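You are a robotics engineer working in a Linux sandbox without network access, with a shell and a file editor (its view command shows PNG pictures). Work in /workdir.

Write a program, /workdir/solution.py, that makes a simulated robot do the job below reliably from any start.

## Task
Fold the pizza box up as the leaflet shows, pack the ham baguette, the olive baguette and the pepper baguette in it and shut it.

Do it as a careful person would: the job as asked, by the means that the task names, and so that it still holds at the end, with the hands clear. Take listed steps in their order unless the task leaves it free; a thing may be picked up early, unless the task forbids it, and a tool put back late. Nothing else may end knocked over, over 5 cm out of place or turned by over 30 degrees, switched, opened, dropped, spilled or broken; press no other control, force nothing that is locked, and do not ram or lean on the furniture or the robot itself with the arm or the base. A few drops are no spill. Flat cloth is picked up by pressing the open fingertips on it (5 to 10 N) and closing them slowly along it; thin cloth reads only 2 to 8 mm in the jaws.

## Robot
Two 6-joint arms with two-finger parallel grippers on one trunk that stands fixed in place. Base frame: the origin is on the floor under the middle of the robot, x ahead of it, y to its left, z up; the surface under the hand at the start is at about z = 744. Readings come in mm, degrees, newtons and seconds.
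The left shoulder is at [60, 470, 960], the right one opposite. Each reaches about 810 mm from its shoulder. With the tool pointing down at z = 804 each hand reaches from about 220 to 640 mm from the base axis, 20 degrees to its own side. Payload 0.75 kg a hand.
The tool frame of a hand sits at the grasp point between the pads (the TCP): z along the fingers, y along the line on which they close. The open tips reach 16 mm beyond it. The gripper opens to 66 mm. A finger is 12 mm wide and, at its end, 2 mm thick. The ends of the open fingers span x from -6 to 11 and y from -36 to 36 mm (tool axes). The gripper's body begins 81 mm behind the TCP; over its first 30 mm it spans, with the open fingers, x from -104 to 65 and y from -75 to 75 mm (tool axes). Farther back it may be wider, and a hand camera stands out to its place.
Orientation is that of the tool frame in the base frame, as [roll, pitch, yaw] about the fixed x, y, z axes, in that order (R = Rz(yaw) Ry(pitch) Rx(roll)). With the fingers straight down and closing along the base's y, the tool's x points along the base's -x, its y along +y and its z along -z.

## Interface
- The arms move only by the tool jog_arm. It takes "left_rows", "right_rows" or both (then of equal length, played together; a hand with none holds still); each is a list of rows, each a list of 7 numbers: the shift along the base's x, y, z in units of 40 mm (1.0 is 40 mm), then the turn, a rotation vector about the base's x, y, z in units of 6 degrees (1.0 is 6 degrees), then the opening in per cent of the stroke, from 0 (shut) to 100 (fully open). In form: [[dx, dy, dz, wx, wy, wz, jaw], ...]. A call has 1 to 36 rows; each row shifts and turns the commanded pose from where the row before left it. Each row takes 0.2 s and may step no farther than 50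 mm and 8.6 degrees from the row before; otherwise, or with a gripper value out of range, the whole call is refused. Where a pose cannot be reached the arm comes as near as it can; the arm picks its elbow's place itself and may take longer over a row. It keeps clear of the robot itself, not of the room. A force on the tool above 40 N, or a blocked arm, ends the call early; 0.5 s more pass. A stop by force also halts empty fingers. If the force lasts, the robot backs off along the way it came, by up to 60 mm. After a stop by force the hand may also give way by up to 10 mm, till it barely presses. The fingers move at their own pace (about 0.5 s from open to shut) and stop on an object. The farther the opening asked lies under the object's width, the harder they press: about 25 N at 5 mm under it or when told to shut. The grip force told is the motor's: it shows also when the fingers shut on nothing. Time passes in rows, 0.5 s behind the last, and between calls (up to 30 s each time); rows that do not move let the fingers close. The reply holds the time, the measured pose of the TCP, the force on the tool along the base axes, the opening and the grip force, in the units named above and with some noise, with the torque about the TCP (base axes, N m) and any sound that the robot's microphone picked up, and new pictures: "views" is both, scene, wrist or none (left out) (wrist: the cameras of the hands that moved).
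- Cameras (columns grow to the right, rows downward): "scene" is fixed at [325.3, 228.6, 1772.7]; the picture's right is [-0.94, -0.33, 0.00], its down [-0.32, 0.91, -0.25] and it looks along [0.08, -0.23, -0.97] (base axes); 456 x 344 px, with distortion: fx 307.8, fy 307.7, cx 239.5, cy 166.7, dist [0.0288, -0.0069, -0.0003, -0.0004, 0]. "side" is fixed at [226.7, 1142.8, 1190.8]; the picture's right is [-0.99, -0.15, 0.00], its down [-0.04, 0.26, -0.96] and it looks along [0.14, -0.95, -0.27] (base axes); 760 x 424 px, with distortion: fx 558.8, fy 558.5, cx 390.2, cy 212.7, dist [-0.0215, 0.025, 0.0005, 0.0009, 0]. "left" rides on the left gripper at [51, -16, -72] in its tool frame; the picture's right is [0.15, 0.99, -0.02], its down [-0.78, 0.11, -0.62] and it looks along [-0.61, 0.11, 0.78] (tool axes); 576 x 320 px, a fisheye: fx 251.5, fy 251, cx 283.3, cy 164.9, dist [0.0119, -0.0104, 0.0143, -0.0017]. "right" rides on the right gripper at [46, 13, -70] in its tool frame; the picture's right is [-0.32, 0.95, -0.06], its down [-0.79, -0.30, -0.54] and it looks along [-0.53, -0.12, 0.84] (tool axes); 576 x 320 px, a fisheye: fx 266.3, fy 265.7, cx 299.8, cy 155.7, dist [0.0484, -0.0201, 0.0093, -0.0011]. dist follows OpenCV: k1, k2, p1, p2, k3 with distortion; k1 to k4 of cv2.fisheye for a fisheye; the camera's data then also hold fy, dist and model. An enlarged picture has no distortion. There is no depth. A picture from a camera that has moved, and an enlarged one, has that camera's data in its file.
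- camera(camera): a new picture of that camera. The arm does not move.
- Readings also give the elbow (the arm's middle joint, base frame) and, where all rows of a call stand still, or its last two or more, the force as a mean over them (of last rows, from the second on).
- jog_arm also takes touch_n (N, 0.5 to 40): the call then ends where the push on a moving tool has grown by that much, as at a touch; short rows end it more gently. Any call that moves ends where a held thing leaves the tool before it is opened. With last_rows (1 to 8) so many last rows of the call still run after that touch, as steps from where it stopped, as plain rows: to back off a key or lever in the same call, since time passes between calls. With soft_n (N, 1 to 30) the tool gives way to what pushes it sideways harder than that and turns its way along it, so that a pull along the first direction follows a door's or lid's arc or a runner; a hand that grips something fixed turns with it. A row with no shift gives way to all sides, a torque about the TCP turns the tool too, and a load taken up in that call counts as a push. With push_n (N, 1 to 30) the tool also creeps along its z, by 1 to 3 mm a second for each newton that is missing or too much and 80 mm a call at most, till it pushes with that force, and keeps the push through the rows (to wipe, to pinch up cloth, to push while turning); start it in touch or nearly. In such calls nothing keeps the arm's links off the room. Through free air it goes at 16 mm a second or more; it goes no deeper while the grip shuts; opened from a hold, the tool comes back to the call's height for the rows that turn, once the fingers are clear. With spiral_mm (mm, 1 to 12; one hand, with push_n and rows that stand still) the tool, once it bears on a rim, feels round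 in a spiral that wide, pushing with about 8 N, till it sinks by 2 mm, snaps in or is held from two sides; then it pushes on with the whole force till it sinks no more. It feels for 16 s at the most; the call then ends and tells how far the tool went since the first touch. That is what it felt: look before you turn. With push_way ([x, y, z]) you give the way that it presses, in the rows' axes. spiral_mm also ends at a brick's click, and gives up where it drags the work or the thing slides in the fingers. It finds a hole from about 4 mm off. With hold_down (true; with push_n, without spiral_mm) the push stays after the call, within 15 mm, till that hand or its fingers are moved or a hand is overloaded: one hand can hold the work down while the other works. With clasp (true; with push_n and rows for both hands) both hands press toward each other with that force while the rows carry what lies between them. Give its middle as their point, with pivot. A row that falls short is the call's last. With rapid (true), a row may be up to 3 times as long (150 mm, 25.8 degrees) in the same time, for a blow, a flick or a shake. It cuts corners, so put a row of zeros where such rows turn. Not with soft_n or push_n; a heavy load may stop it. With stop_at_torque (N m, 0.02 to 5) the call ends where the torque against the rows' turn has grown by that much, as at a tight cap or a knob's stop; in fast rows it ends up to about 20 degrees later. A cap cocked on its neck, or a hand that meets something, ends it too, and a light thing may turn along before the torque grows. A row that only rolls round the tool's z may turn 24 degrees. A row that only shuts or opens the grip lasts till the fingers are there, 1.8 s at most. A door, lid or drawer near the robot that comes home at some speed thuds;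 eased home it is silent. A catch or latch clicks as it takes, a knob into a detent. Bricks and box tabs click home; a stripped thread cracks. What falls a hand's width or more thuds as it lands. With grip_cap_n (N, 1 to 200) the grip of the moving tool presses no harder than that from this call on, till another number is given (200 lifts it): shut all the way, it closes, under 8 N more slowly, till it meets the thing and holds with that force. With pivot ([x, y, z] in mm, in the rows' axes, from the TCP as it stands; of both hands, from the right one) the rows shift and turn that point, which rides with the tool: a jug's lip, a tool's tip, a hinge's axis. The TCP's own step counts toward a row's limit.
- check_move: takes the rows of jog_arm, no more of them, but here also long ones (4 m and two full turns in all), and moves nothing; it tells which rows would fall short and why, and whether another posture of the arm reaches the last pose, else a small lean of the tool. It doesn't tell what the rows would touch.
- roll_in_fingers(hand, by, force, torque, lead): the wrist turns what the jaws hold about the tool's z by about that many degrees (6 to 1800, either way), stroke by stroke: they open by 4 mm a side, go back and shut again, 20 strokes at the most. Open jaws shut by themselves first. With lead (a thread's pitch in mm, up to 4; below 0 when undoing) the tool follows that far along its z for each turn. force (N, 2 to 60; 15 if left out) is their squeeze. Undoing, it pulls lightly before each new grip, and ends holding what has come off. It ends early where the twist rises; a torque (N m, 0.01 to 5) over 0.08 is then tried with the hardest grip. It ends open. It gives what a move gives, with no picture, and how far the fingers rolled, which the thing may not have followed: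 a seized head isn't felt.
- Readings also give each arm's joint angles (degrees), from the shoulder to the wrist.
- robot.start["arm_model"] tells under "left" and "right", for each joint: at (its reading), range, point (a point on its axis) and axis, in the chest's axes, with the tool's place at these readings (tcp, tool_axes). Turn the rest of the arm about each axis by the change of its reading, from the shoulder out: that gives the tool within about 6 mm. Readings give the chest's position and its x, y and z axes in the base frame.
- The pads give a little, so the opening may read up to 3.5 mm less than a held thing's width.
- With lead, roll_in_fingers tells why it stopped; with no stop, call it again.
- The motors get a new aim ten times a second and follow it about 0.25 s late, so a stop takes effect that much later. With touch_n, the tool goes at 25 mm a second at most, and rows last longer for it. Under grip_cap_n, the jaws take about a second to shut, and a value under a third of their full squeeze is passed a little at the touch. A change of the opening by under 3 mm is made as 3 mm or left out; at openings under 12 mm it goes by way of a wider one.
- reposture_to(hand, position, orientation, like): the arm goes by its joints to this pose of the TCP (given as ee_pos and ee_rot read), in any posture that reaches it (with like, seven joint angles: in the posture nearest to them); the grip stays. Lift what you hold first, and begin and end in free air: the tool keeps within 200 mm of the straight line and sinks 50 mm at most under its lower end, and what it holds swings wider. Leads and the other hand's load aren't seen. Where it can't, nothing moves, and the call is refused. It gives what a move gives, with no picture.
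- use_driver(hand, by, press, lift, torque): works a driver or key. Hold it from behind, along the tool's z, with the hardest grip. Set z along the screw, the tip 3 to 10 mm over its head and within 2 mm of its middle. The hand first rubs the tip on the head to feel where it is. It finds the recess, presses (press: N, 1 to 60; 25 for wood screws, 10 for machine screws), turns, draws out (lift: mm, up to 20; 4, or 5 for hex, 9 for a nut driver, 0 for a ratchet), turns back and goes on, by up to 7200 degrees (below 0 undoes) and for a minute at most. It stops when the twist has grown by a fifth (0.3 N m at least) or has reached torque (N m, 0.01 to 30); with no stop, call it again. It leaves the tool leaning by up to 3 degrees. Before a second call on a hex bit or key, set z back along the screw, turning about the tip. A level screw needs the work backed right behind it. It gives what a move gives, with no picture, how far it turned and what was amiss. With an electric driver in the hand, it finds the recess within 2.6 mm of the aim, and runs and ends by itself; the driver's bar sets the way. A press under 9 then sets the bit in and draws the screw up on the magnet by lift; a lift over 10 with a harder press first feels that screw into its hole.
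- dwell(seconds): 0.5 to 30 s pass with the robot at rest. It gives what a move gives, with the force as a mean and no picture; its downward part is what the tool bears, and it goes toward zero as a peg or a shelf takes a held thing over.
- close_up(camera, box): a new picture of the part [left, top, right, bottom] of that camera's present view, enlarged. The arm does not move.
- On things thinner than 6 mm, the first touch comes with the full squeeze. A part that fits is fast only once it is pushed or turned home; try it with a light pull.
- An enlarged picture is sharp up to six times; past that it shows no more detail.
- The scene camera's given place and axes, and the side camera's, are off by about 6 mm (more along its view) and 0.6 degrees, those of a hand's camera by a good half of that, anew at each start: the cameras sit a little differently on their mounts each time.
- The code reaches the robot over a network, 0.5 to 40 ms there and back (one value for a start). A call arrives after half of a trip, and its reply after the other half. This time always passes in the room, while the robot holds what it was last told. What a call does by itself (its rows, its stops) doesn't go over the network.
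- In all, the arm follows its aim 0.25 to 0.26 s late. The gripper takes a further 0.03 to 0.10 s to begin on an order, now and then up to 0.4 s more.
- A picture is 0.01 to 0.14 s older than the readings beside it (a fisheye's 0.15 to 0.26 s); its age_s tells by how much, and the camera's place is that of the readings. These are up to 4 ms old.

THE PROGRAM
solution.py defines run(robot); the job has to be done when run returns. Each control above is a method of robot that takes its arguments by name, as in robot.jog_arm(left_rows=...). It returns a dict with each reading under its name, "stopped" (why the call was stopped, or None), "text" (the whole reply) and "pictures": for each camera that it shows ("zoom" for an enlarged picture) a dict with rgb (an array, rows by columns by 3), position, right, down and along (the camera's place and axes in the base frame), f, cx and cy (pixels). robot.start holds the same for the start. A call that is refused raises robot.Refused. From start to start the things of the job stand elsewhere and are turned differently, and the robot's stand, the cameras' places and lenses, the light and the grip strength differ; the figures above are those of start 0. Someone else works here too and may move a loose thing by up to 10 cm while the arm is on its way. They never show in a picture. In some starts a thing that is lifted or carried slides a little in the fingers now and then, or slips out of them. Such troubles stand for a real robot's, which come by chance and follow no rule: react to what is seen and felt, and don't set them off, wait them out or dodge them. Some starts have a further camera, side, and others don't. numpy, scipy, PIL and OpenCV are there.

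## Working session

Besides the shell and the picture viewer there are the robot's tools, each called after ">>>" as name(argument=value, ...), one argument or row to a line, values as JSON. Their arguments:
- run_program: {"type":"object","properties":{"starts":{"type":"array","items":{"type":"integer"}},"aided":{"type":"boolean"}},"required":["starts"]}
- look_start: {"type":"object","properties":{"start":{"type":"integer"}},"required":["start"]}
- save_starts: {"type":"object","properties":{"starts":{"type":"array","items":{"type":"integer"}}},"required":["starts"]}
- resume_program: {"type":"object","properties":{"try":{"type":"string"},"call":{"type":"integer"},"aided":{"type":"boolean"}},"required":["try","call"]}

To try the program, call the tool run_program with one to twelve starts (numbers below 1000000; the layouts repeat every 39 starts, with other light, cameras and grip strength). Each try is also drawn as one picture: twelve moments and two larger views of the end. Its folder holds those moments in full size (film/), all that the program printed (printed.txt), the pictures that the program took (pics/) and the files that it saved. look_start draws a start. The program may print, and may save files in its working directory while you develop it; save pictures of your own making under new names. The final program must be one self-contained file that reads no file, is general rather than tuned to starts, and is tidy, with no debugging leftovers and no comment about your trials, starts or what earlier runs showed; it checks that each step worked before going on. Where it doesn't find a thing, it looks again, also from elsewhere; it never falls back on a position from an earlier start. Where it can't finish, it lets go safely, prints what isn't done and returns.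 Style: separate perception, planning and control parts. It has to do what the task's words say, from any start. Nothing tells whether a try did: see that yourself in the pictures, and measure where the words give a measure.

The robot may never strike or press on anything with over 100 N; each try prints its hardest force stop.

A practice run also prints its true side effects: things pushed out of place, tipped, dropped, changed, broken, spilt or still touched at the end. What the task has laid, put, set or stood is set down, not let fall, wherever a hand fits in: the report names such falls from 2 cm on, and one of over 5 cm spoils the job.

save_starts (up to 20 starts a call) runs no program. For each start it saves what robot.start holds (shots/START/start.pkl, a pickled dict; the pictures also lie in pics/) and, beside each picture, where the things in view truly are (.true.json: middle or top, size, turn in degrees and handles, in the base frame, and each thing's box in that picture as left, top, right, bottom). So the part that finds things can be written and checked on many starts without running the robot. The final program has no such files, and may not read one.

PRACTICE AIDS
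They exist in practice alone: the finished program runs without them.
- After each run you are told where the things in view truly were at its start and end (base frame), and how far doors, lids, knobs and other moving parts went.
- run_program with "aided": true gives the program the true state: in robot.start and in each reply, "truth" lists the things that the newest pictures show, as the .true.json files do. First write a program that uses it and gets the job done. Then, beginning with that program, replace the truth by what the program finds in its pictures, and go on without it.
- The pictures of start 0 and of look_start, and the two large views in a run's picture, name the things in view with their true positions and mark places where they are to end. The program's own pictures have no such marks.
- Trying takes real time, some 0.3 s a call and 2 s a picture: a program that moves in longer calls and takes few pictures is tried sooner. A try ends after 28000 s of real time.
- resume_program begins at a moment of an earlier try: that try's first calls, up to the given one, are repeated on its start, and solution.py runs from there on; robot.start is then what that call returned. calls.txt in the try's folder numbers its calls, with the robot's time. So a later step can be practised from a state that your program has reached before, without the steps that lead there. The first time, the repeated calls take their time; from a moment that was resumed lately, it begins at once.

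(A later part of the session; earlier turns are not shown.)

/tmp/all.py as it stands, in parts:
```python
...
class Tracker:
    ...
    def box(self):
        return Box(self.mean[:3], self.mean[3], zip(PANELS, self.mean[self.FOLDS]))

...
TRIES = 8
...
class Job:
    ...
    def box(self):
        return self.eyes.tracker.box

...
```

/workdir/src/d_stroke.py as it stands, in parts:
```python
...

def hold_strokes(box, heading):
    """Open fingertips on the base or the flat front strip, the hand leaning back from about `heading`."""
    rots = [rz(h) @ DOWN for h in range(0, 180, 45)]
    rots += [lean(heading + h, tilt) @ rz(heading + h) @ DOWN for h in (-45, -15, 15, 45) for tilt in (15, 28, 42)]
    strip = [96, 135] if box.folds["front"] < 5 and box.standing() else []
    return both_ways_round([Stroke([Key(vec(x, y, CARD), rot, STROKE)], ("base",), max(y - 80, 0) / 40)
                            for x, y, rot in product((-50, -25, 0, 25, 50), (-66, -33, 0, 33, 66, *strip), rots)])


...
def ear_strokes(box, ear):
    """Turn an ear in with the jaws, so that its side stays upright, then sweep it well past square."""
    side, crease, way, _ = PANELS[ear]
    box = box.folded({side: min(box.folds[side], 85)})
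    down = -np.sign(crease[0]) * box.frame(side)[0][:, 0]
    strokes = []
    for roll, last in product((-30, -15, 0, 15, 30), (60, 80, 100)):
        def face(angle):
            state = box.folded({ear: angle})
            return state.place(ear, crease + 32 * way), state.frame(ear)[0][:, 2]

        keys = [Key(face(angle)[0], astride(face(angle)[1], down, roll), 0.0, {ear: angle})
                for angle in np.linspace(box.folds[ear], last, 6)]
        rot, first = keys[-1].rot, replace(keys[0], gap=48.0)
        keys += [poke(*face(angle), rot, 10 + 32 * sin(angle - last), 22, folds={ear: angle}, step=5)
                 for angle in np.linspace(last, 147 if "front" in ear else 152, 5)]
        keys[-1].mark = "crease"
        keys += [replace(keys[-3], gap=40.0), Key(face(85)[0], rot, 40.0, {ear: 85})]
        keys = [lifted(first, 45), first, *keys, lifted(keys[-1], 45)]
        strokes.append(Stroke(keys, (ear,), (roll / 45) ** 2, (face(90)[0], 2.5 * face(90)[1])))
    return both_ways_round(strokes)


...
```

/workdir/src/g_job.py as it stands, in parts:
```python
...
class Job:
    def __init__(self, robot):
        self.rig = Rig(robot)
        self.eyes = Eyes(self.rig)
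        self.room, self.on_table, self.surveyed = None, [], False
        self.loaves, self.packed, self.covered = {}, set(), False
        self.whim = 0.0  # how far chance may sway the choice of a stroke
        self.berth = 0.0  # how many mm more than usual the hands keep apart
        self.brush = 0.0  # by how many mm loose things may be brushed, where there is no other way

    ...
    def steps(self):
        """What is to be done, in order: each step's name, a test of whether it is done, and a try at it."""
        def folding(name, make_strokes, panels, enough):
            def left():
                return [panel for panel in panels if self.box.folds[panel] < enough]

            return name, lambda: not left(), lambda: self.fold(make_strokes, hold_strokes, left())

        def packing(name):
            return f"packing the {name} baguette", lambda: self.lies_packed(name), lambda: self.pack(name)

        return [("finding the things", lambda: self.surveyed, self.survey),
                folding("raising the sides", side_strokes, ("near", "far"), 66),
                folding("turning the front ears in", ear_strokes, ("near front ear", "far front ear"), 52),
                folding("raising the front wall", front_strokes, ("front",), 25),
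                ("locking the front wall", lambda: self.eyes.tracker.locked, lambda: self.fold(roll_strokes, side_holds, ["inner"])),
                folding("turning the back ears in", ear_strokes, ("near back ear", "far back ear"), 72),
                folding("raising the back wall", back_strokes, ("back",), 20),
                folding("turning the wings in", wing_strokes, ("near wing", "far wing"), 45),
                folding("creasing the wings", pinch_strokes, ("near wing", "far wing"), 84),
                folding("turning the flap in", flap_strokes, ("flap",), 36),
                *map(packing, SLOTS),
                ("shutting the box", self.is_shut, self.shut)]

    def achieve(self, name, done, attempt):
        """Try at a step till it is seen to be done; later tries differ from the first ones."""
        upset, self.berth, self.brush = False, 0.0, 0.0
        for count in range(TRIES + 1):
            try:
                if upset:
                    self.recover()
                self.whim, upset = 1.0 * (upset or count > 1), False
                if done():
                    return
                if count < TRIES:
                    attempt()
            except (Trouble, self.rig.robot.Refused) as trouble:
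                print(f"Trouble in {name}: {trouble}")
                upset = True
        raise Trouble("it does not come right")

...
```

>>> resume_program(
  try="058_start15",
  call=248,
  aided=true,
)

```text
start 15: the program ran to its end; ended at 550 s after 58 calls; force stops 0; side effects: none; picture: runs/060_start15/film.png
truly, at the start (base frame, mm): pizza box middle [369.0, -152.0, 743.0], turned 176.0 degrees; ham baguette middle [571.0, 272.0, 756.0], turned -39.0 degrees; pizza box inside top [369.0, -154.0, 745.0], turned 176.0 degrees; olive baguette middle [524.0, 221.0, 756.0], turned -59.0 degrees; pepper baguette middle [460.0, 165.0, 756.0], turned -30.0 degrees; baking tray middle [522.0, 211.0, 747.0], turned -43.0 degrees; pizza box inner wall middle [381.0, 22.0, 743.0], turned to 0.0 degrees (shut 90.0, open 0.0); pizza box wall top middle [379.0, -4.0, 743.0], turned to -0.0 degrees (shut 90.0, open 0.0); pizza box front wall middle [377.0, -32.0, 743.0], turned to -0.0 degrees (shut 90.0, open 0.0); pizza box right side middle [253.0, -144.0, 743.0], turned to 0.0 degrees (shut 90.0, open 0.0); pizza box right front ear middle [262.0, -22.0, 743.0], turned to -0.0 degrees (shut 90.0, open 0.0); pizza box left front ear middle [493.0, -38.0, 743.0], turned to -0.0 degrees (shut 90.0, open 0.0); pizza box right back ear middle [245.0, -264.0, 743.0], turned to 0.0 degrees (shut 90.0, open 0.0); pizza box back wall middle [360.0, -273.0, 743.0], turned to -0.0 degrees (shut 90.0, open 0.0); pizza box left side middle [484.0, -160.0, 743.0], turned to 0.0 degrees (shut 90.0, open 0.0); pizza box left back ear middle [476.0, -280.0, 743.0], turned to 0.0 degrees (shut 90.0, open 0.0)
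truly, at the end (base frame, mm): pizza box middle [354.0, -16.0, 743.0], turned -166.0 degrees; ham baguette middle [571.0, 272.0, 756.0], turned -39.0 degrees; pizza box inside top [354.0, -18.0, 745.0], turned -166.0 degrees; olive baguette middle [524.0, 221.0, 756.0], turned -59.0 degrees; pepper baguette middle [460.0, 165.0, 756.0], turned -30.0 degrees; pizza box lid flap middle [426.0, -313.0, 882.0], turned to -0.3 degrees (shut 90.0, open 0.0); pizza box lid middle [404.0, -223.0, 821.0], turned to -0.8 degrees (shut 90.0, open 0.0); pizza box right lid wing middle [302.0, -251.0, 823.0], turned to 0.0 degrees (shut 90.0, open 0.0); pizza box left lid wing middle [508.0, -201.0, 823.0], turned to 0.1 degrees (shut 90.0, open 0.0); baking tray middle [522.0, 211.0, 747.0], turned -43.0 degrees; leaflet middle [696.0, -234.0, 874.0], turned -88.0 degrees; pizza box back wall middle [381.0, -130.0, 757.0], turned to 34.3 degrees (shut 90.0, open 0.0); pizza box right back ear middle [313.0, -126.0, 768.0], turned to 83.4 degrees (shut 90.0, open 0.0); pizza box left front ear middle [392.0, 89.0, 768.0], turned to 89.6 degrees (shut 90.0, open 0.0); pizza box left back ear middle [439.0, -93.0, 768.0], turned to 87.5 degrees (shut 90.0, open 0.0); pizza box wall top middle [331.0, 74.0, 792.0], turned to 79.6 degrees (shut 90.0, open 0.0)
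truly, parts that move: pizza box inner wall turns from 90 (shut) to 0 (open) degrees: 0 at the start, 0 to 109.2 on the way, 99.4 at the end; pizza box wall top turns from 90 (shut) to 0 (open) degrees: -0 at the start, -0 to 97.7 on the way, 79.6 at the end; pizza box front wall turns from 90 (shut) to 0 (open) degrees: -0 at the start, -0 to 90.7 on the way, 89.5 at the end; pizza box right side turns from 90 (shut) to 0 (open) degrees: 0 at the start, 0 to 147.4 on the way, 88.6 at the end; pizza box right front ear turns from 90 (shut) to 0 (open) degrees: -0 at the start, -30.4 to 133.9 on the way, 89.9 at the end; pizza box left front ear turns from 90 (shut) to 0 (open) degrees: -0 at the start, -72.7 to 140.5 on the way, 89.6 at the end; pizza box right back ear turns from 90 (shut) to 0 (open) degrees: 0 at the start, -30.4 to 141 on the way, 83.4 at the end; pizza box back wall turns from 90 (shut) to 0 (open) degrees: -0 at the start, -0.2 to 89 on the way, 34.3 at the end
```

```bash
cd /workdir && ./part 060_start15 249 290 200 | grep -v "^[0-9]* s[0-9]" | head -12; cat > /tmp/e.py <<'E'
from dev.ed import *
sub('d_stroke','147 if "front" in ear else 152','147 if "front" in ear else 155')
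sub('g_job','if self.box.folds[panel] < enough]','if self.box.folds[panel] < enough - self.tries]',
'("near", "far"), 66)','("near", "far"), 72)','"far front ear"), 52)','"far front ear"), 56)','("front",), 25)','("front",), 25)',
'"far back ear"), 72)','"far back ear"), 84)','("back",), 20)','("back",), 22)','"far wing"), 45)','"far wing"), 47)','"far wing"), 84)','"far wing"), 86)','("flap",), 36)','("flap",), 38)',
'''        self.whim = 0.0  #''','''        self.tries = 0  # how many tries the present step has had
        self.whim = 0.0  #''',
'for count in range(TRIES + 1):','for self.tries in range(TRIES + 1):','(upset or count > 1)','(upset or self.tries > 1)','if count < TRIES:','if self.tries < TRIES:',
'''            except (Trouble, self.rig.robot.Refused) as trouble:
                print''','''            except (Trouble, ValueError, cv2.error, self.rig.robot.Refused) as trouble:
                print''')
E
./py /tmp/e.py; ./mk dev/e20.py; ./dryall 7 10 15 17 18 19 21 22 23 24 26 27 2>&1 | tail -14 | cut -c1-150
```

```text
252 room 4s -6,-4,-1 -5,2,0 171 h-3,4,0 o-4,4,-1 p-5,4,0
 plan near back ear P=340 1.9s 4.6 [350. -14.] 14 right sc0 [-101. -124.] hold [25. 33.] [ 0. -0.3]
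262 crease t481 box=352,-16,13 Rs=89 Ls=89 Rfe=90 Lfe=90 Rbe=141 Lbe=87 fw=90 wt=80 iw=99 | 0 -1 -2 w39 g1 p0
 fold near back ear: 84 (5) true 82
== 271 raising the back wall
 plan back P=1 0.4s 0.3 [348. -15.] 13 right sc0 [ 1. -341.] hold [ 0. 33.] [0. 0.]
7: near:1.9 far:3.3 far:3.4 ear:1.7 ear:4.9 ear:4.7 ear:4.9 back:1.3 wing:4.8 for_packing:2.6 |  713 s; cpu 62
10: near:5.7 ear:2.4 front:1.7 ear:5.4 ear:5.1 ear:7.3 ear:7.0 ear:6.6 wing:4.7 for_packing:3.5 |  700 s; cpu 44
15: near:4.3 ear:1.9 ear:6.5 ear:5.2 ear:6.5 ear:6.5 wing:4.5 |  677 s; cpu 52
17: near:5.1 ear:2.2 ear:5.2 ear:4.6 ear:5.2 back:2.8 wing:2.8 wing:4.9 |  724 s; cpu 34
18: near:None far:3.0 near:5.7 ear:2.7 ear:6.5 ear:5.0 ear:6.1 back:1.4 wing:4.9 |  690 s; cpu 43
19: near:5.4 ear:1.4 ear:5.5 ear:4.3 ear:4.3 back:2.4 wing:4.5 |  688 s; cpu 34
21: near:3.9 ear:1.9 ear:5.5 ear:4.3 ear:5.5 back:2.1 wing:2.7 wing:4.7 |  703 s; cpu 45
22: near:4.0 ear:2.1 ear:6.4 ear:5.0 ear:6.1 wing:4.6 for_packing:3.0 |  686 s; cpu 40
23: near:3.9 ear:1.9 ear:6.2 ear:5.1 ear:5.8 wing:4.5 for_packing:3.7 |  683 s; cpu 40
24: near:2.5 far:2.6 far:3.4 ear:1.4 ear:6.1 ear:4.9 ear:6.1 ear:6.1 wing:4.7 for_packing:2.8 |  699 s; cpu 76
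26: near:7.1 near:7.1 near:6.3 ear:3.7 ear:3.4 ear:3.4 front:2.2 ear:5.0 ear:4.9 ear:5.0 back:1.7 wing:4.9 for_packing:7.2 for_packing:4.7 in_turn:3.8
27: far:3.3 ear:2.2 ear:2.0 ear:3.1 ear:5.7 ear:4.3 ear:5.7 back:1.7 wing:5.1 for_packing:4.1 for_packing:1.9 for_packing:2.5 in_turn:3.9 |  751 s; cp
```

```bash
cd /workdir && grep -L "folded, packed" /tmp/dry/{7,10,15,17,18,19,21,22,23,24,26,27}.txt; tail -3 solution.py | cut -c1-80
```

```text
    try: _run(robot)
    finally: savelog()
Job.note=lambda self,key,arm: (key.mark in('crease','set','tabs','over') or key.
```

>>> run_program(
  starts=[7,10,15,17,18,19,21,22,23,24,26,27],
  aided=true,
)

```text
start 7: the program ran to its end; ended at 1129 s after 638 calls; force stops 0; side effects: none; picture: runs/061_start7/film.png
truly, at the start (base frame, mm): pizza box middle [405.0, -79.0, 739.0], turned -159.0 degrees; ham baguette middle [367.0, 295.0, 751.0], turned -17.0 degrees; pizza box inside top [406.0, -81.0, 740.0], turned -159.0 degrees; olive baguette middle [362.0, 402.0, 751.0], turned -167.0 degrees; pepper baguette middle [387.0, 209.0, 751.0], turned 8.0 degrees; baking tray middle [371.0, 303.0, 743.0], turned -173.0 degrees; pizza box right side middle [297.0, -120.0, 739.0], turned to 0.0 degrees (shut 90.0, open 0.0); pizza box front wall middle [362.0, 34.0, 739.0], turned to -0.0 degrees (shut 90.0, open 0.0); pizza box right front ear middle [254.0, -6.0, 739.0], turned to -0.0 degrees (shut 90.0, open 0.0); pizza box wall top middle [353.0, 59.0, 739.0], turned to -0.0 degrees (shut 90.0, open 0.0); pizza box inner wall middle [343.0, 84.0, 739.0], turned to 0.0 degrees (shut 90.0, open 0.0); pizza box left side middle [513.0, -38.0, 739.0], turned to 0.0 degrees (shut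 90.0, open 0.0); pizza box back wall middle [448.0, -192.0, 739.0], turned to -0.0 degrees (shut 90.0, open 0.0); pizza box left front ear middle [470.0, 76.0, 739.0], turned to -0.0 degrees (shut 90.0, open 0.0); pizza box right back ear middle [340.0, -233.0, 739.0], turned to 0.0 degrees (shut 90.0, open 0.0); pizza box left back ear middle [556.0, -151.0, 739.0], turned to 0.0 degrees (shut 90.0, open 0.0)
truly, at the end (base frame, mm): pizza box middle [350.0, -18.0, 739.0], turned -170.0 degrees; ham baguette middle [345.0, 38.0, 750.0], turned 10.0 degrees; pizza box inside top [351.0, -19.0, 740.0], turned -170.0 degrees; olive baguette middle [349.0, -19.0, 750.0], turned -172.0 degrees; pepper baguette middle [361.0, -84.0, 750.0], turned 10.0 degrees; baking tray middle [372.0, 302.0, 743.0], turned -173.0 degrees; pizza box back wall middle [367.0, -113.0, 763.0], turned to 90.0 degrees (shut 90.0, open 0.0); pizza box right back ear middle [302.0, -121.0, 763.0], turned to 89.6 degrees (shut 90.0, open 0.0); pizza box left back ear middle [430.0, -99.0, 763.0], turned to 89.6 degrees (shut 90.0, open 0.0); pizza box left front ear middle [397.0, 85.0, 763.0], turned to 89.6 degrees (shut 90.0, open 0.0); pizza box wall top middle [335.0, 74.0, 787.0], turned to 79.7 degrees (shut 90.0, open 0.0); pizza box front wall middle [334.0, 78.0, 763.0], turned to 89.5 degrees (shut 90.0, open 0.0); pizza box inner wall middle [335.0, 71.0, 764.0], turned to 99.3 degrees (shut 90.0, open 0.0); pizza box lid flap middle [336.0, 67.0, 766.0], turned to 89.8 degrees (shut 90.0, open 0.0); pizza box lid middle [351.0, -23.0, 786.0], turned to 90.4 degrees (shut 90.0, open 0.0)
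truly, parts that move: pizza box right side turns from 90 (shut) to 0 (open) degrees: 0 at the start, 0 to 157 on the way, 89.2 at the end; pizza box front wall turns from 90 (shut) to 0 (open) degrees: -0 at the start, -0 to 90.6 on the way, 89.5 at the end; pizza box right front ear turns from 90 (shut) to 0 (open) degrees: -0 at the start, -66 to 141.9 on the way, 89.6 at the end; pizza box wall top turns from 90 (shut) to 0 (open) degrees: -0 at the start, -0 to 98.2 on the way, 79.7 at the end; pizza box inner wall turns from 90 (shut) to 0 (open) degrees: 0 at the start, 0 to 109.4 on the way, 99.3 at the end; pizza box left side turns from 90 (shut) to 0 (open) degrees: 0 at the start, 0 to 157.3 on the way, 89.2 at the end; pizza box back wall turns from 90 (shut) to 0 (open) degrees: -0 at the start, -0.4 to 90.5 on the way, 90 at the end; pizza box left front ear turns from 90 (shut) to 0 (open) degrees: -0 at the start, -66.3 to 138.9 on the way, 89.6 at the end

start 10: the program ran to its end; ended at 812 s after 535 calls; force stops 0; side effects: none; picture: runs/061_start10/film.png
truly, at the start (base frame, mm): pizza box middle [315.0, -209.0, 745.0], turned 171.0 degrees; ham baguette middle [318.0, 188.0, 758.0], turned 86.0 degrees; pizza box inside top [315.0, -211.0, 746.0], turned 171.0 degrees; olive baguette middle [404.0, 149.0, 758.0], turned 69.0 degrees; pepper baguette middle [474.0, 121.0, 758.0], turned -90.0 degrees; pizza box left side middle [429.0, -227.0, 745.0], turned to 0.0 degrees (shut 90.0, open 0.0); pizza box front wall middle [335.0, -90.0, 745.0], turned to -0.0 degrees (shut 90.0, open 0.0); pizza box left front ear middle [449.0, -107.0, 745.0], turned to -0.0 degrees (shut 90.0, open 0.0); pizza box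 wall top middle [339.0, -63.0, 745.0], turned to -0.0 degrees (shut 90.0, open 0.0); pizza box back wall middle [296.0, -328.0, 745.0], turned to -0.0 degrees (shut 90.0, open 0.0); pizza box left back ear middle [410.0, -346.0, 745.0], turned to 0.0 degrees (shut 90.0, open 0.0); pizza box right side middle [201.0, -190.0, 745.0], turned to 0.0 degrees (shut 90.0, open 0.0); pizza box inner wall middle [344.0, -36.0, 745.0], turned to 0.0 degrees (shut 90.0, open 0.0); leaflet middle [627.0, -237.0, 876.0], turned -95.0 degrees; baking tray middle [390.0, 152.0, 749.0], turned 70.0 degrees; pizza box right front ear middle [221.0, -69.0, 745.0], turned to -0.0 degrees (shut 90.0, open 0.0)
truly, at the end (base frame, mm): pizza box middle [305.0, -155.0, 745.0], turned -173.0 degrees; ham baguette middle [318.0, 188.0, 758.0], turned 86.0 degrees; pizza box inside top [305.0, -156.0, 746.0], turned -173.0 degrees; olive baguette middle [405.0, 149.0, 758.0], turned 69.0 degrees; pepper baguette middle [474.0, 122.0, 758.0], turned -90.0 degrees; pizza box left lid wing middle [438.0, -380.0, 745.0], turned to 0.2 degrees (shut 90.0, open 0.0); pizza box left back ear middle [423.0, -258.0, 769.0], turned to -30.9 degrees (shut 90.0, open 0.0); pizza box lid middle [332.0, -389.0, 745.0], turned to 0.0 degrees (shut 90.0, open 0.0); pizza box lid flap middle [346.0, -499.0, 745.0], turned to 0.0 degrees (shut 90.0, open 0.0); pizza box back wall middle [319.0, -275.0, 745.0], turned to -0.0 degrees (shut 90.0, open 0.0); leaflet middle [628.0, -237.0, 876.0], turned -95.0 degrees; pizza box right lid wing middle [228.0, -405.0, 745.0], turned to 0.1 degrees (shut 90.0, open 0.0); pizza box right back ear middle [221.0, -285.0, 768.0], turned to -11.0 degrees (shut 90.0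, open 0.0); pizza box left side middle [396.0, -144.0, 769.0], turned to 89.7 degrees (shut 90.0, open 0.0); baking tray middle [391.0, 152.0, 749.0], turned 70.0 degrees; pizza box right side middle [212.0, -166.0, 769.0], turned to 85.5 degrees (shut 90.0, open 0.0)
truly, parts that move: pizza box left side turns from 90 (shut) to 0 (open) degrees: 0 at the start, 0 to 159.2 on the way, 89.7 at the end; pizza box front wall turns from 90 (shut) to 0 (open) degrees: -0 at the start, -0 to 91 on the way, 52.4 at the end; pizza box left front ear turns from 90 (shut) to 0 (open) degrees: -0 at the start, -73.2 to 141.3 on the way, 87.1 at the end; pizza box wall top turns from 90 (shut) to 0 (open) degrees: -0 at the start, -0 to 98.6 on the way, 57.6 at the end; pizza box back wall turns from 90 (shut) to 0 (open) degrees: -0 at the start, -0.1 to 0.7 on the way, -0 at the end; pizza box left back ear turns from 90 (shut) to 0 (open) degrees: 0 at the start, -73.2 to 0 on the way, -30.9 at the end; pizza box right side turns from 90 (shut) to 0 (open) degrees: 0 at the start, 0 to 145.8 on the way, 85.5 at the end; pizza box inner wall turns from 90 (shut) to 0 (open) degrees: 0 at the start, 0 to 95.4 on the way, 36.4 at the end

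start 15: the program ran to its end; ended at 1056 s after 602 calls; force stops 0; side effects: none; picture: runs/061_start15/film.png
truly, at the start (base frame, mm): pizza box middle [369.0, -152.0, 743.0], turned 176.0 degrees; ham baguette middle [571.0, 272.0, 756.0], turned -39.0 degrees; pizza box inside top [369.0, -154.0, 745.0], turned 176.0 degrees; olive baguette middle [524.0, 221.0, 756.0], turned -59.0 degrees; pepper baguette middle [460.0, 165.0, 756.0], turned -30.0 degrees; baking tray middle [522.0, 211.0, 747.0], turned -43.0 degrees; pizza box inner wall middle [381.0, 22.0, 743.0], turned to 0.0 degrees (shut 90.0, open 0.0); pizza box wall top middle [379.0, -4.0, 743.0], turned to -0.0 degrees (shut 90.0, open 0.0); pizza box front wall middle [377.0, -32.0, 743.0], turned to -0.0 degrees (shut 90.0, open 0.0); pizza box right side middle [253.0, -144.0, 743.0], turned to 0.0 degrees (shut 90.0, open 0.0); pizza box right front ear middle [262.0, -22.0, 743.0], turned to -0.0 degrees (shut 90.0, open 0.0); pizza box left front ear middle [493.0, -38.0, 743.0], turned to -0.0 degrees (shut 90.0, open 0.0); pizza box right back ear middle [245.0, -264.0, 743.0], turned to 0.0 degrees (shut 90.0, open 0.0); pizza box back wall middle [360.0, -273.0, 743.0], turned to -0.0 degrees (shut 90.0, open 0.0); pizza box left side middle [484.0, -160.0, 743.0], turned to 0.0 degrees (shut 90.0, open 0.0); pizza box left back ear middle [476.0, -280.0, 743.0], turned to 0.0 degrees (shut 90.0, open 0.0)
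truly, at the end (base frame, mm): pizza box middle [367.0, -30.0, 743.0], turned 178.0 degrees; ham baguette middle [369.0, 26.0, 755.0], turned -4.0 degrees; pizza box inside top [367.0, -31.0, 745.0], turned 178.0 degrees; olive baguette middle [368.0, -27.0, 755.0], turned -5.0 degrees; pepper baguette middle [363.0, -94.0, 755.0], turned -4.0 degrees; baking tray middle [522.0, 211.0, 747.0], turned -43.0 degrees; pizza box left back ear middle [428.0, -125.0, 768.0], turned to 89.5 degrees (shut 90.0, open 0.0); leaflet middle [699.0, -233.0, 874.0], turned -88.0 degrees; pizza box back wall middle [363.0, -127.0, 767.0], turned to 89.0 degrees (shut 90.0, open 0.0); pizza box right back ear middle [299.0, -121.0, 768.0], turned to 89.5 degrees (shut 90.0, open 0.0); pizza box wall top middle [370.0, 64.0, 792.0], turned to 81.5 degrees (shut 90.0, open 0.0); pizza box front wall middle [370.0, 67.0, 767.0], turned to 89.5 degrees (shut 90.0, open 0.0); pizza box left front ear middle [433.0, 61.0, 768.0], turned to 89.6 degrees (shut 90.0, open 0.0); pizza box inner wall middle [370.0, 60.0, 769.0], turned to 97.6 degrees (shut 90.0, open 0.0); pizza box lid flap middle [370.0, 56.0, 769.0], turned to 88.3 degrees (shut 90.0, open 0.0); pizza box right front ear middle [308.0, 66.0, 768.0], turned to 89.6 degrees (shut 90.0, open 0.0)
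truly, parts that move: pizza box inner wall turns from 90 (shut) to 0 (open) degrees: 0 at the start, 0 to 109.3 on the way, 97.6 at the end; pizza box wall top turns from 90 (shut) to 0 (open) degrees: -0 at the start, -0 to 98.6 on the way, 81.5 at the end; pizza box front wall turns from 90 (shut) to 0 (open) degrees: -0 at the start, -0 to 91.4 on the way, 89.5 at the end; pizza box right side turns from 90 (shut) to 0 (open) degrees: 0 at the start, 0 to 147.1 on the way, 89.2 at the end; pizza box right front ear turns from 90 (shut) to 0 (open) degrees: -0 at the start, -29.4 to 138.9 on the way, 89.6 at the end; pizza box left front ear turns from 90 (shut) to 0 (open) degrees: -0 at the start, -74.2 to 142 on the way, 89.6 at the end; pizza box right back ear turns from 90 (shut) to 0 (open) degrees: 0 at the start, -29.3 to 153.8 on the way, 89.5 at the end; pizza box back wall turns from 90 (shut) to 0 (open) degrees: -0 at the start, -0.3 to 90.5 on the way, 89 at the end

start 17: the program ran to its end; ended at 719 s after 358 calls; force stops 0; side effects: none; picture: runs/061_start17/film.png
truly, at the start (base frame, mm): pizza box middle [300.0, -99.0, 747.0], turned 173.0 degrees; ham baguette middle [395.0, 303.0, 760.0], turned 19.0 degrees; pizza box inside top [299.0, -101.0, 749.0], turned 173.0 degrees; olive baguette middle [455.0, 191.0, 760.0], turned 31.0 degrees; pepper baguette middle [427.0, 250.0, 760.0], turned 8.0 degrees; baking tray middle [427.0, 250.0, 751.0], turned 30.0 degrees; pizza box inner wall middle [321.0, 74.0, 747.0], turned to 0.0 degrees (shut 90.0, open 0.0); pizza box front wall middle [314.0, 20.0, 747.0], turned to -0.0 degrees (shut 90.0, open 0.0); pizza box wall top middle [318.0, 48.0, 747.0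], turned to -0.0 degrees (shut 90.0, open 0.0); pizza box right side middle [185.0, -85.0, 747.0], turned to 0.0 degrees (shut 90.0, open 0.0); pizza box right front ear middle [200.0, 36.0, 747.0], turned to -0.0 degrees (shut 90.0, open 0.0); pizza box left side middle [414.0, -114.0, 747.0], turned to 0.0 degrees (shut 90.0, open 0.0); pizza box left front ear middle [429.0, 8.0, 747.0], turned to -0.0 degrees (shut 90.0, open 0.0); pizza box back wall middle [285.0, -219.0, 747.0], turned to -0.0 degrees (shut 90.0, open 0.0); pizza box right back ear middle [170.0, -205.0, 747.0], turned to 0.0 degrees (shut 90.0, open 0.0); pizza box left back ear middle [399.0, -233.0, 747.0], turned to 0.0 degrees (shut 90.0, open 0.0)
truly, at the end (base frame, mm): pizza box middle [445.0, -25.0, 747.0], turned 137.0 degrees; ham baguette middle [395.0, 303.0, 760.0], turned 19.0 degrees; pizza box inside top [444.0, -27.0, 749.0], turned 137.0 degrees; olive baguette middle [455.0, 191.0, 760.0], turned 31.0 degrees; pepper baguette middle [427.0, 250.0, 760.0], turned 8.0 degrees; pizza box left lid wing middle [359.0, -273.0, 747.0], turned to 0.1 degrees (shut 90.0, open 0.0); baking tray middle [427.0, 250.0, 751.0], turned 30.0 degrees; leaflet middle [627.0, -179.0, 879.0], turned -108.0 degrees; pizza box left back ear middle [428.0, -139.0, 772.0], turned to 87.5 degrees (shut 90.0, open 0.0); pizza box lid middle [284.0, -198.0, 747.0], turned to 0.0 degrees (shut 90.0, open 0.0); pizza box lid flap middle [208.0, -280.0, 747.0], turned to 0.0 degrees (shut 90.0, open 0.0); pizza box back wall middle [362.0, -114.0, 747.0], turned to -0.1 degrees (shut 90.0, open 0.0); pizza box right front ear middle [463.0, 85.0, 771.0], turned to 89.6 degrees (shut 90.0, open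 0.0); pizza box left side middle [512.0, -88.0, 772.0], turned to 88.7 degrees (shut 90.0, open 0.0); pizza box wall top middle [508.0, 43.0, 796.0], turned to 80.3 degrees (shut 90.0, open 0.0); pizza box right lid wing middle [204.0, -129.0, 747.0], turned to 0.0 degrees (shut 90.0, open 0.0)
truly, parts that move: pizza box inner wall turns from 90 (shut) to 0 (open) degrees: 0 at the start, 0 to 109.2 on the way, 98.7 at the end; pizza box front wall turns from 90 (shut) to 0 (open) degrees: -0 at the start, -0.1 to 90.6 on the way, 89.5 at the end; pizza box wall top turns from 90 (shut) to 0 (open) degrees: -0 at the start, -0 to 97.9 on the way, 80.3 at the end; pizza box right side turns from 90 (shut) to 0 (open) degrees: 0 at the start, 0 to 157.8 on the way, 90.2 at the end; pizza box right front ear turns from 90 (shut) to 0 (open) degrees: -0 at the start, -68.5 to 135.5 on the way, 89.6 at the end; pizza box left side turns from 90 (shut) to 0 (open) degrees: 0 at the start, 0 to 159.2 on the way, 88.7 at the end; pizza box left front ear turns from 90 (shut) to 0 (open) degrees: -0 at the start, -73.3 to 137.4 on the way, 89.6 at the end; pizza box back wall turns from 90 (shut) to 0 (open) degrees: -0 at the start, -0.8 to 0.3 on the way, -0.1 at the end

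start 18: the program ran to its end; ended at 1093 s after 619 calls; force stops 0; side effects: none; picture: runs/061_start18/film.png
truly, at the start (base frame, mm): pizza box middle [443.0, -120.0, 738.0], turned -160.0 degrees; ham baguette middle [476.0, 158.0, 750.0], turned -132.0 degrees; pizza box inside top [443.0, -121.0, 740.0], turned -160.0 degrees; olive baguette middle [388.0, 191.0, 750.0], turned -99.0 degrees; pepper baguette middle [545.0, 131.0, 750.0], turned -104.0 degrees; pizza box right side middle [334.0, -158.0, 738.0], turned to -0.0 degrees (shut 90.0, open 0.0); pizza box right front ear middle [293.0, -43.0, 738.0], turned to -0.0 degrees (shut 90.0, open 0.0); pizza box front wall middle [403.0, -6.0, 738.0], turned to -0.0 degrees (shut 90.0, open 0.0); pizza box wall top middle [393.0, 20.0, 738.0], turned to 0.0 degrees (shut 90.0, open 0.0); pizza box inner wall middle [384.0, 45.0, 738.0], turned to 0.0 degrees (shut 90.0, open 0.0); pizza box right back ear middle [374.0, -272.0, 738.0], turned to 0.0 degrees (shut 90.0, open 0.0); baking tray middle [471.0, 170.0, 742.0], turned 69.0 degrees; pizza box back wall middle [483.0, -234.0, 738.0], turned to 0.0 degrees (shut 90.0, open 0.0); pizza box left side middle [552.0, -81.0, 738.0], turned to 0.0 degrees (shut 90.0, open 0.0); pizza box left front ear middle [511.0, 34.0, 738.0], turned to 0.0 degrees (shut 90.0, open 0.0); pizza box left back ear middle [592.0, -195.0, 738.0], turned to 0.0 degrees (shut 90.0, open 0.0)
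truly, at the end (base frame, mm): pizza box middle [331.0, -21.0, 738.0], turned -164.0 degrees; ham baguette middle [320.0, 33.0, 749.0], turned -165.0 degrees; pizza box inside top [332.0, -22.0, 740.0], turned -164.0 degrees; olive baguette middle [331.0, -24.0, 749.0], turned -164.0 degrees; pepper baguette middle [350.0, -81.0, 749.0], turned -165.0 degrees; baking tray middle [475.0, 182.0, 742.0], turned 64.0 degrees; pizza box back wall middle [358.0, -115.0, 762.0], turned to 87.5 degrees (shut 90.0, open 0.0); pizza box right back ear middle [294.0, -128.0, 762.0], turned to 89.4 degrees (shut 90.0, open 0.0); pizza box left back ear middle [419.0, -93.0, 762.0], turned to 89.7 degrees (shut 90.0, open 0.0); leaflet middle [759.0, -303.0, 869.0], turned -78.0 degrees; pizza box left front ear middle [366.0, 86.0, 762.0], turned to 89.6 degrees (shut 90.0, open 0.0); pizza box wall top middle [306.0, 69.0, 787.0], turned to 80.2 degrees (shut 90.0, open 0.0); pizza box front wall middle [305.0, 73.0, 762.0], turned to 89.5 degrees (shut 90.0, open 0.0); pizza box inner wall middle [307.0, 66.0, 764.0], turned to 98.9 degrees (shut 90.0, open 0.0); pizza box lid flap middle [308.0, 61.0, 764.0], turned to 86.3 degrees (shut 90.0, open 0.0)
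truly, parts that move: pizza box right side turns from 90 (shut) to 0 (open) degrees: -0 at the start, -0 to 151.3 on the way, 89.4 at the end; pizza box right front ear turns from 90 (shut) to 0 (open) degrees: -0 at the start, -46.6 to 133.5 on the way, 89.6 at the end; pizza box front wall turns from 90 (shut) to 0 (open) degrees: -0 at the start, -0 to 90.6 on the way, 89.5 at the end; pizza box wall top turns from 90 (shut) to 0 (open) degrees: 0 at the start, 0 to 98.5 on the way, 80.2 at the end; pizza box inner wall turns from 90 (shut) to 0 (open) degrees: 0 at the start, 0 to 109.1 on the way, 98.9 at the end; pizza box right back ear turns from 90 (shut) to 0 (open) degrees: 0 at the start, -46.6 to 143.6 on the way, 89.4 at the end; pizza box back wall turns from 90 (shut) to 0 (open) degrees: 0 at the start, -0.4 to 90.5 on the way, 87.5 at the end; pizza box left side turns from 90 (shut) to 0 (open) degrees: 0 at the start, 0 to 158.1 on the way, 89.4 at the end

start 19: the program ran to its end; ended at 1101 s after 619 calls; force stops 0; side effects: none; picture: runs/061_start19/film.png
truly, at the start (base frame, mm): pizza box middle [315.0, 10.0, 746.0], turned -175.0 degrees; ham baguette middle [548.0, 291.0, 759.0], turned 79.0 degrees; pizza box inside top [316.0, 8.0, 748.0], turned -175.0 degrees; olive baguette middle [403.0, 313.0, 759.0], turned -116.0 degrees; pepper baguette middle [472.0, 295.0, 759.0], turned -113.0 degrees; pizza box right side middle [200.0, 0.0, 746.0], turned to 0.0 degrees (shut 90.0, open 0.0); pizza box back wall middle [325.0, -111.0, 746.0], turned to -0.0 degrees (shut 90.0, open 0.0); pizza box front wall middle [306.0, 130.0, 746.0], turned to -0.0 degrees (shut 90.0, open 0.0); pizza box left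 side middle [431.0, 19.0, 746.0], turned to 0.0 degrees (shut 90.0, open 0.0); pizza box right back ear middle [210.0, -119.0, 746.0], turned to 0.0 degrees (shut 90.0, open 0.0); pizza box wall top middle [304.0, 157.0, 746.0], turned to -0.0 degrees (shut 90.0, open 0.0); pizza box right front ear middle [190.0, 122.0, 746.0], turned to -0.0 degrees (shut 90.0, open 0.0); pizza box left back ear middle [440.0, -101.0, 746.0], turned to 0.0 degrees (shut 90.0, open 0.0); pizza box inner wall middle [301.0, 184.0, 746.0], turned to 0.0 degrees (shut 90.0, open 0.0); pizza box left front ear middle [421.0, 141.0, 746.0], turned to -0.0 degrees (shut 90.0, open 0.0); pizza box lid middle [335.0, -226.0, 746.0], turned to 0.0 degrees (shut 90.0, open 0.0)
truly, at the end (base frame, mm): pizza box middle [335.0, 13.0, 746.0], turned -158.0 degrees; ham baguette middle [315.0, 66.0, 758.0], turned 22.0 degrees; pizza box inside top [336.0, 12.0, 748.0], turned -158.0 degrees; olive baguette middle [332.0, 14.0, 758.0], turned -157.0 degrees; pepper baguette middle [354.0, -42.0, 758.0], turned -157.0 degrees; baking tray middle [476.0, 305.0, 750.0], turned -106.0 degrees; pizza box left front ear middle [358.0, 124.0, 771.0], turned to 89.6 degrees (shut 90.0, open 0.0); pizza box wall top middle [300.0, 100.0, 795.0], turned to 80.0 degrees (shut 90.0, open 0.0); pizza box front wall middle [299.0, 103.0, 770.0], turned to 89.5 degrees (shut 90.0, open 0.0); pizza box right back ear middle [311.0, -98.0, 770.0], turned to 89.4 degrees (shut 90.0, open 0.0); pizza box inner wall middle [301.0, 96.0, 772.0], turned to 99.0 degrees (shut 90.0, open 0.0); pizza box lid flap middle [303.0, 92.0, 772.0], turned to 86.4 degrees (shut 90.0, open 0.0); pizza box back wall middle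 [373.0, -77.0, 770.0], turned to 87.4 degrees (shut 90.0, open 0.0); pizza box left back ear middle [431.0, -48.0, 770.0], turned to 89.4 degrees (shut 90.0, open 0.0); pizza box left side middle [420.0, 48.0, 770.0], turned to 89.3 degrees (shut 90.0, open 0.0); pizza box left lid wing middle [417.0, 42.0, 774.0], turned to 93.1 degrees (shut 90.0, open 0.0)
truly, parts that move: pizza box right side turns from 90 (shut) to 0 (open) degrees: 0 at the start, 0 to 145.1 on the way, 89.6 at the end; pizza box back wall turns from 90 (shut) to 0 (open) degrees: -0 at the start, -0.5 to 90.6 on the way, 87.4 at the end; pizza box front wall turns from 90 (shut) to 0 (open) degrees: -0 at the start, -0 to 91.1 on the way, 89.5 at the end; pizza box left side turns from 90 (shut) to 0 (open) degrees: 0 at the start, 0 to 158.6 on the way, 89.3 at the end; pizza box right back ear turns from 90 (shut) to 0 (open) degrees: 0 at the start, -25 to 158 on the way, 89.4 at the end; pizza box wall top turns from 90 (shut) to 0 (open) degrees: -0 at the start, -0 to 98.4 on the way, 80 at the end; pizza box right front ear turns from 90 (shut) to 0 (open) degrees: -0 at the start, -25 to 140.7 on the way, 89.6 at the end; pizza box left back ear turns from 90 (shut) to 0 (open) degrees: 0 at the start, -70.7 to 155.6 on the way, 89.4 at the end

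start 21: the program ran to its end; ended at 1248 s after 690 calls; force stops 1, the hardest at 40 N; side effects: none; picture: runs/061_start21/film.png
truly, at the start (base frame, mm): pizza box middle [355.0, -60.0, 748.0], turned 171.0 degrees; ham baguette middle [499.0, 243.0, 760.0], turned -113.0 degrees; pizza box inside top [355.0, -62.0, 749.0], turned 171.0 degrees; olive baguette middle [333.0, 329.0, 760.0], turned 86.0 degrees; pepper baguette middle [428.0, 274.0, 760.0], turned -122.0 degrees; pizza box front wall middle [373.0, 60.0, 748.0], turned to -0.0 degrees (shut 90.0, open 0.0); pizza box wall top middle [377.0, 87.0, 748.0], turned to -0.0 degrees (shut 90.0, open 0.0); pizza box right side middle [241.0, -43.0, 748.0], turned to 0.0 degrees (shut 90.0, open 0.0); pizza box left side middle [469.0, -77.0, 748.0], turned to 0.0 degrees (shut 90.0, open 0.0); baking tray middle [415.0, 285.0, 751.0], turned -119.0 degrees; pizza box inner wall middle [381.0, 113.0, 748.0], turned to 0.0 degrees (shut 90.0, open 0.0); pizza box right front ear middle [259.0, 78.0, 748.0], turned to -0.0 degrees (shut 90.0, open 0.0); pizza box left front ear middle [487.0, 44.0, 748.0], turned to -0.0 degrees (shut 90.0, open 0.0); pizza box back wall middle [337.0, -179.0, 748.0], turned to -0.0 degrees (shut 90.0, open 0.0); pizza box right back ear middle [223.0, -162.0, 748.0], turned to 0.0 degrees (shut 90.0, open 0.0); pizza box left back ear middle [451.0, -196.0, 748.0], turned to 0.0 degrees (shut 90.0, open 0.0)
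truly, at the end (base frame, mm): pizza box middle [355.0, -18.0, 748.0], turned 174.0 degrees; ham baguette middle [361.0, 36.0, 759.0], turned 174.0 degrees; pizza box inside top [355.0, -19.0, 749.0], turned 174.0 degrees; olive baguette middle [355.0, -16.0, 759.0], turned 171.0 degrees; pepper baguette middle [349.0, -80.0, 759.0], turned 174.0 degrees; baking tray middle [414.0, 286.0, 751.0], turned -119.0 degrees; leaflet middle [659.0, -186.0, 879.0], turned -106.0 degrees; pizza box left back ear middle [410.0, -117.0, 772.0], turned to 89.5 degrees (shut 90.0, open 0.0); pizza box back wall middle [345.0, -114.0, 772.0], turned to 89.5 degrees (shut 90.0, open 0.0); pizza box wall top middle [365.0, 75.0, 796.0], turned to 79.4 degrees (shut 90.0, open 0.0); pizza box front wall middle [365.0, 79.0, 772.0], turned to 89.5 degrees (shut 90.0, open 0.0); pizza box right back ear middle [281.0, -104.0, 772.0], turned to 89.6 degrees (shut 90.0, open 0.0); pizza box left front ear middle [427.0, 69.0, 772.0], turned to 89.6 degrees (shut 90.0, open 0.0); pizza box inner wall middle [365.0, 72.0, 773.0], turned to 99.6 degrees (shut 90.0, open 0.0); pizza box lid flap middle [364.0, 68.0, 775.0], turned to 89.4 degrees (shut 90.0, open 0.0); pizza box right front ear middle [303.0, 82.0, 772.0], turned to 89.6 degrees (shut 90.0, open 0.0)
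truly, parts that move: pizza box front wall turns from 90 (shut) to 0 (open) degrees: -0 at the start, -0 to 90.4 on the way, 89.5 at the end; pizza box wall top turns from 90 (shut) to 0 (open) degrees: -0 at the start, -0 to 97.7 on the way, 79.4 at the end; pizza box right side turns from 90 (shut) to 0 (open) degrees: 0 at the start, 0 to 149.5 on the way, 89.3 at the end; pizza box left side turns from 90 (shut) to 0 (open) degrees: 0 at the start, 0 to 159.5 on the way, 89.2 at the end; pizza box inner wall turns from 90 (shut) to 0 (open) degrees: 0 at the start, 0 to 109.6 on the way, 99.6 at the end; pizza box right front ear turns from 90 (shut) to 0 (open) degrees: -0 at the start, -39.6 to 131.4 on the way, 89.6 at the end; pizza box left front ear turns from 90 (shut) to 0 (open) degrees: -0 at the start, -74.2 to 138.7 on the way, 89.6 at the end; pizza box back wall turns from 90 (shut) to 0 (open) degrees: -0 at the start, -1 to 90.5 on the way, 89.5 at the end

start 22: the program ran to its end; ended at 1173 s after 672 calls; force stops 0; side effects: none; picture: runs/061_start22/film.png
truly, at the start (base frame, mm): pizza box middle [351.0, -126.0, 746.0], turned 162.0 degrees; ham baguette middle [502.0, 174.0, 758.0], turned 65.0 degrees; pizza box inside top [351.0, -128.0, 747.0], turned 162.0 degrees; olive baguette middle [452.0, 204.0, 758.0], turned -116.0 degrees; pepper baguette middle [378.0, 245.0, 758.0], turned 65.0 degrees; baking tray middle [434.0, 210.0, 750.0], turned -119.0 degrees; pizza box front wall middle [388.0, -11.0, 746.0], turned to -0.0 degrees (shut 90.0, open 0.0); pizza box right side middle [241.0, -91.0, 746.0], turned to 0.0 degrees (shut 90.0, open 0.0); pizza box wall top middle [396.0, 15.0, 746.0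], turned to -0.0 degrees (shut 90.0, open 0.0); pizza box right front ear middle [278.0, 25.0, 746.0], turned to -0.0 degrees (shut 90.0, open 0.0); pizza box left side middle [461.0, -161.0, 746.0], turned to 0.0 degrees (shut 90.0, open 0.0); pizza box inner wall middle [404.0, 41.0, 746.0], turned to 0.0 degrees (shut 90.0, open 0.0); pizza box back wall middle [315.0, -241.0, 746.0], turned to -0.0 degrees (shut 90.0, open 0.0); pizza box left front ear middle [498.0, -45.0, 746.0], turned to -0.0 degrees (shut 90.0, open 0.0); pizza box right back ear middle [205.0, -206.0, 746.0], turned to 0.0 degrees (shut 90.0, open 0.0); pizza box left back ear middle [425.0, -276.0, 746.0], turned to 0.0 degrees (shut 90.0, open 0.0)
truly, at the end (base frame, mm): pizza box middle [359.0, -36.0, 746.0], turned -168.0 degrees; ham baguette middle [358.0, 22.0, 757.0], turned 11.0 degrees; pizza box inside top [360.0, -38.0, 747.0], turned -168.0 degrees; olive baguette middle [361.0, -37.0, 757.0], turned -170.0 degrees; pepper baguette middle [373.0, -103.0, 757.0], turned 12.0 degrees; leaflet middle [661.0, -300.0, 877.0], turned -97.0 degrees; baking tray middle [440.0, 207.0, 750.0], turned -119.0 degrees; pizza box back wall middle [379.0, -131.0, 770.0], turned to 90.0 degrees (shut 90.0, open 0.0); pizza box left back ear middle [442.0, -115.0, 770.0], turned to 89.6 degrees (shut 90.0, open 0.0); pizza box left front ear middle [402.0, 68.0, 770.0], turned to 89.6 degrees (shut 90.0, open 0.0); pizza box wall top middle [340.0, 55.0, 794.0], turned to 79.5 degrees (shut 90.0, open 0.0); pizza box lid middle [360.0, -41.0, 793.0], turned to 90.5 degrees (shut 90.0, open 0.0); pizza box front wall middle [340.0, 58.0, 770.0], turned to 89.5 degrees (shut 90.0, open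 0.0); pizza box inner wall middle [341.0, 51.0, 771.0], turned to 99.5 degrees (shut 90.0, open 0.0); pizza box lid flap middle [342.0, 48.0, 772.0], turned to 89.7 degrees (shut 90.0, open 0.0)
truly, parts that move: pizza box front wall turns from 90 (shut) to 0 (open) degrees: -0 at the start, -0 to 90.8 on the way, 89.5 at the end; pizza box right side turns from 90 (shut) to 0 (open) degrees: 0 at the start, 0 to 147.4 on the way, 89.2 at the end; pizza box wall top turns from 90 (shut) to 0 (open) degrees: -0 at the start, -0 to 98.4 on the way, 79.5 at the end; pizza box right front ear turns from 90 (shut) to 0 (open) degrees: -0 at the start, -30.5 to 135.9 on the way, 89.6 at the end; pizza box left side turns from 90 (shut) to 0 (open) degrees: 0 at the start, 0 to 159 on the way, 89.2 at the end; pizza box inner wall turns from 90 (shut) to 0 (open) degrees: 0 at the start, 0 to 109.7 on the way, 99.5 at the end; pizza box back wall turns from 90 (shut) to 0 (open) degrees: -0 at the start, -0.3 to 90.5 on the way, 90 at the end; pizza box left front ear turns from 90 (shut) to 0 (open) degrees: -0 at the start, -72.5 to 137.9 on the way, 89.6 at the end

start 23: the program ran to its end; ended at 1141 s after 649 calls; force stops 0; side effects: none; picture: runs/061_start23/film.png
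truly, at the start (base frame, mm): pizza box middle [341.0, -163.0, 751.0], turned -169.0 degrees; ham baguette middle [246.0, 321.0, 764.0], turned 61.0 degrees; pizza box inside top [341.0, -165.0, 753.0], turned -169.0 degrees; olive baguette middle [360.0, 214.0, 764.0], turned -152.0 degrees; pepper baguette middle [308.0, 289.0, 764.0], turned -121.0 degrees; baking tray middle [315.0, 269.0, 756.0], turned 57.0 degrees; pizza box front wall middle [317.0, -45.0, 751.0], turned to -0.0 degrees (shut 90.0, open 0.0); pizza box wall top middle [312.0, -18.0, 751.0], turned to -0.0 degrees (shut 90.0, open 0.0); pizza box right front ear middle [204.0, -65.0, 751.0], turned to -0.0 degrees (shut 90.0, open 0.0); pizza box inner wall middle [307.0, 9.0, 751.0], turned to 0.0 degrees (shut 90.0, open 0.0); pizza box right side middle [227.0, -185.0, 751.0], turned to 0.0 degrees (shut 90.0, open 0.0); pizza box left front ear middle [430.0, -21.0, 751.0], turned to -0.0 degrees (shut 90.0, open 0.0); pizza box left side middle [454.0, -141.0, 751.0], turned to 0.0 degrees (shut 90.0, open 0.0); pizza box back wall middle [364.0, -282.0, 751.0], turned to -0.0 degrees (shut 90.0, open 0.0); pizza box right back ear middle [251.0, -303.0, 751.0], turned to 0.0 degrees (shut 90.0, open 0.0); pizza box left back ear middle [477.0, -259.0, 751.0], turned to 0.0 degrees (shut 90.0, open 0.0)
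truly, at the end (base frame, mm): pizza box middle [358.0, 1.0, 751.0], turned -175.0 degrees; ham baguette middle [352.0, 51.0, 763.0], turned 5.0 degrees; pizza box inside top [358.0, -1.0, 753.0], turned -175.0 degrees; olive baguette middle [354.0, -2.0, 763.0], turned -176.0 degrees; pepper baguette middle [364.0, -62.0, 763.0], turned -176.0 degrees; baking tray middle [308.0, 274.0, 756.0], turned 58.0 degrees; pizza box wall top middle [350.0, 94.0, 800.0], turned to 80.3 degrees (shut 90.0, open 0.0); pizza box back wall middle [366.0, -96.0, 776.0], turned to 87.4 degrees (shut 90.0, open 0.0); pizza box left front ear middle [412.0, 99.0, 776.0], turned to 89.6 degrees (shut 90.0, open 0.0); pizza box left back ear middle [430.0, -87.0, 776.0], turned to 89.6 degrees (shut 90.0, open 0.0); pizza box front wall middle [349.0, 97.0, 776.0], turned to 89.5 degrees (shut 90.0, open 0.0); pizza box right back ear middle [301.0, -98.0, 776.0], turned to 89.6 degrees (shut 90.0, open 0.0); pizza box inner wall middle [350.0, 90.0, 777.0], turned to 98.8 degrees (shut 90.0, open 0.0); pizza box lid flap middle [350.0, 86.0, 780.0], turned to 87.1 degrees (shut 90.0, open 0.0); pizza box right front ear middle [287.0, 89.0, 776.0], turned to 89.6 degrees (shut 90.0, open 0.0); leaflet middle [668.0, -73.0, 883.0], turned -99.0 degrees
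truly, parts that move: pizza box front wall turns from 90 (shut) to 0 (open) degrees: -0 at the start, -0 to 90.8 on the way, 89.5 at the end; pizza box wall top turns from 90 (shut) to 0 (open) degrees: -0 at the start, -0 to 97.8 on the way, 80.3 at the end; pizza box right front ear turns from 90 (shut) to 0 (open) degrees: -0 at the start, -27.9 to 138.7 on the way, 89.6 at the end; pizza box inner wall turns from 90 (shut) to 0 (open) degrees: 0 at the start, 0 to 107.7 on the way, 98.8 at the end; pizza box right side turns from 90 (shut) to 0 (open) degrees: 0 at the start, 0 to 146.7 on the way, 89.2 at the end; pizza box left front ear turns from 90 (shut) to 0 (open) degrees: -0 at the start, -74.1 to 145.5 on the way, 89.6 at the end; pizza box left side turns from 90 (shut) to 0 (open) degrees: 0 at the start, 0 to 159.5 on the way, 89.2 at the end; pizza box back wall turns from 90 (shut) to 0 (open) degrees: -0 at the start, -1 to 90.5 on the way, 87.4 at the end

start 24: the program ran to its end; ended at 1155 s after 628 calls; force stops 0; side effects: none; picture: runs/061_start24/film.png
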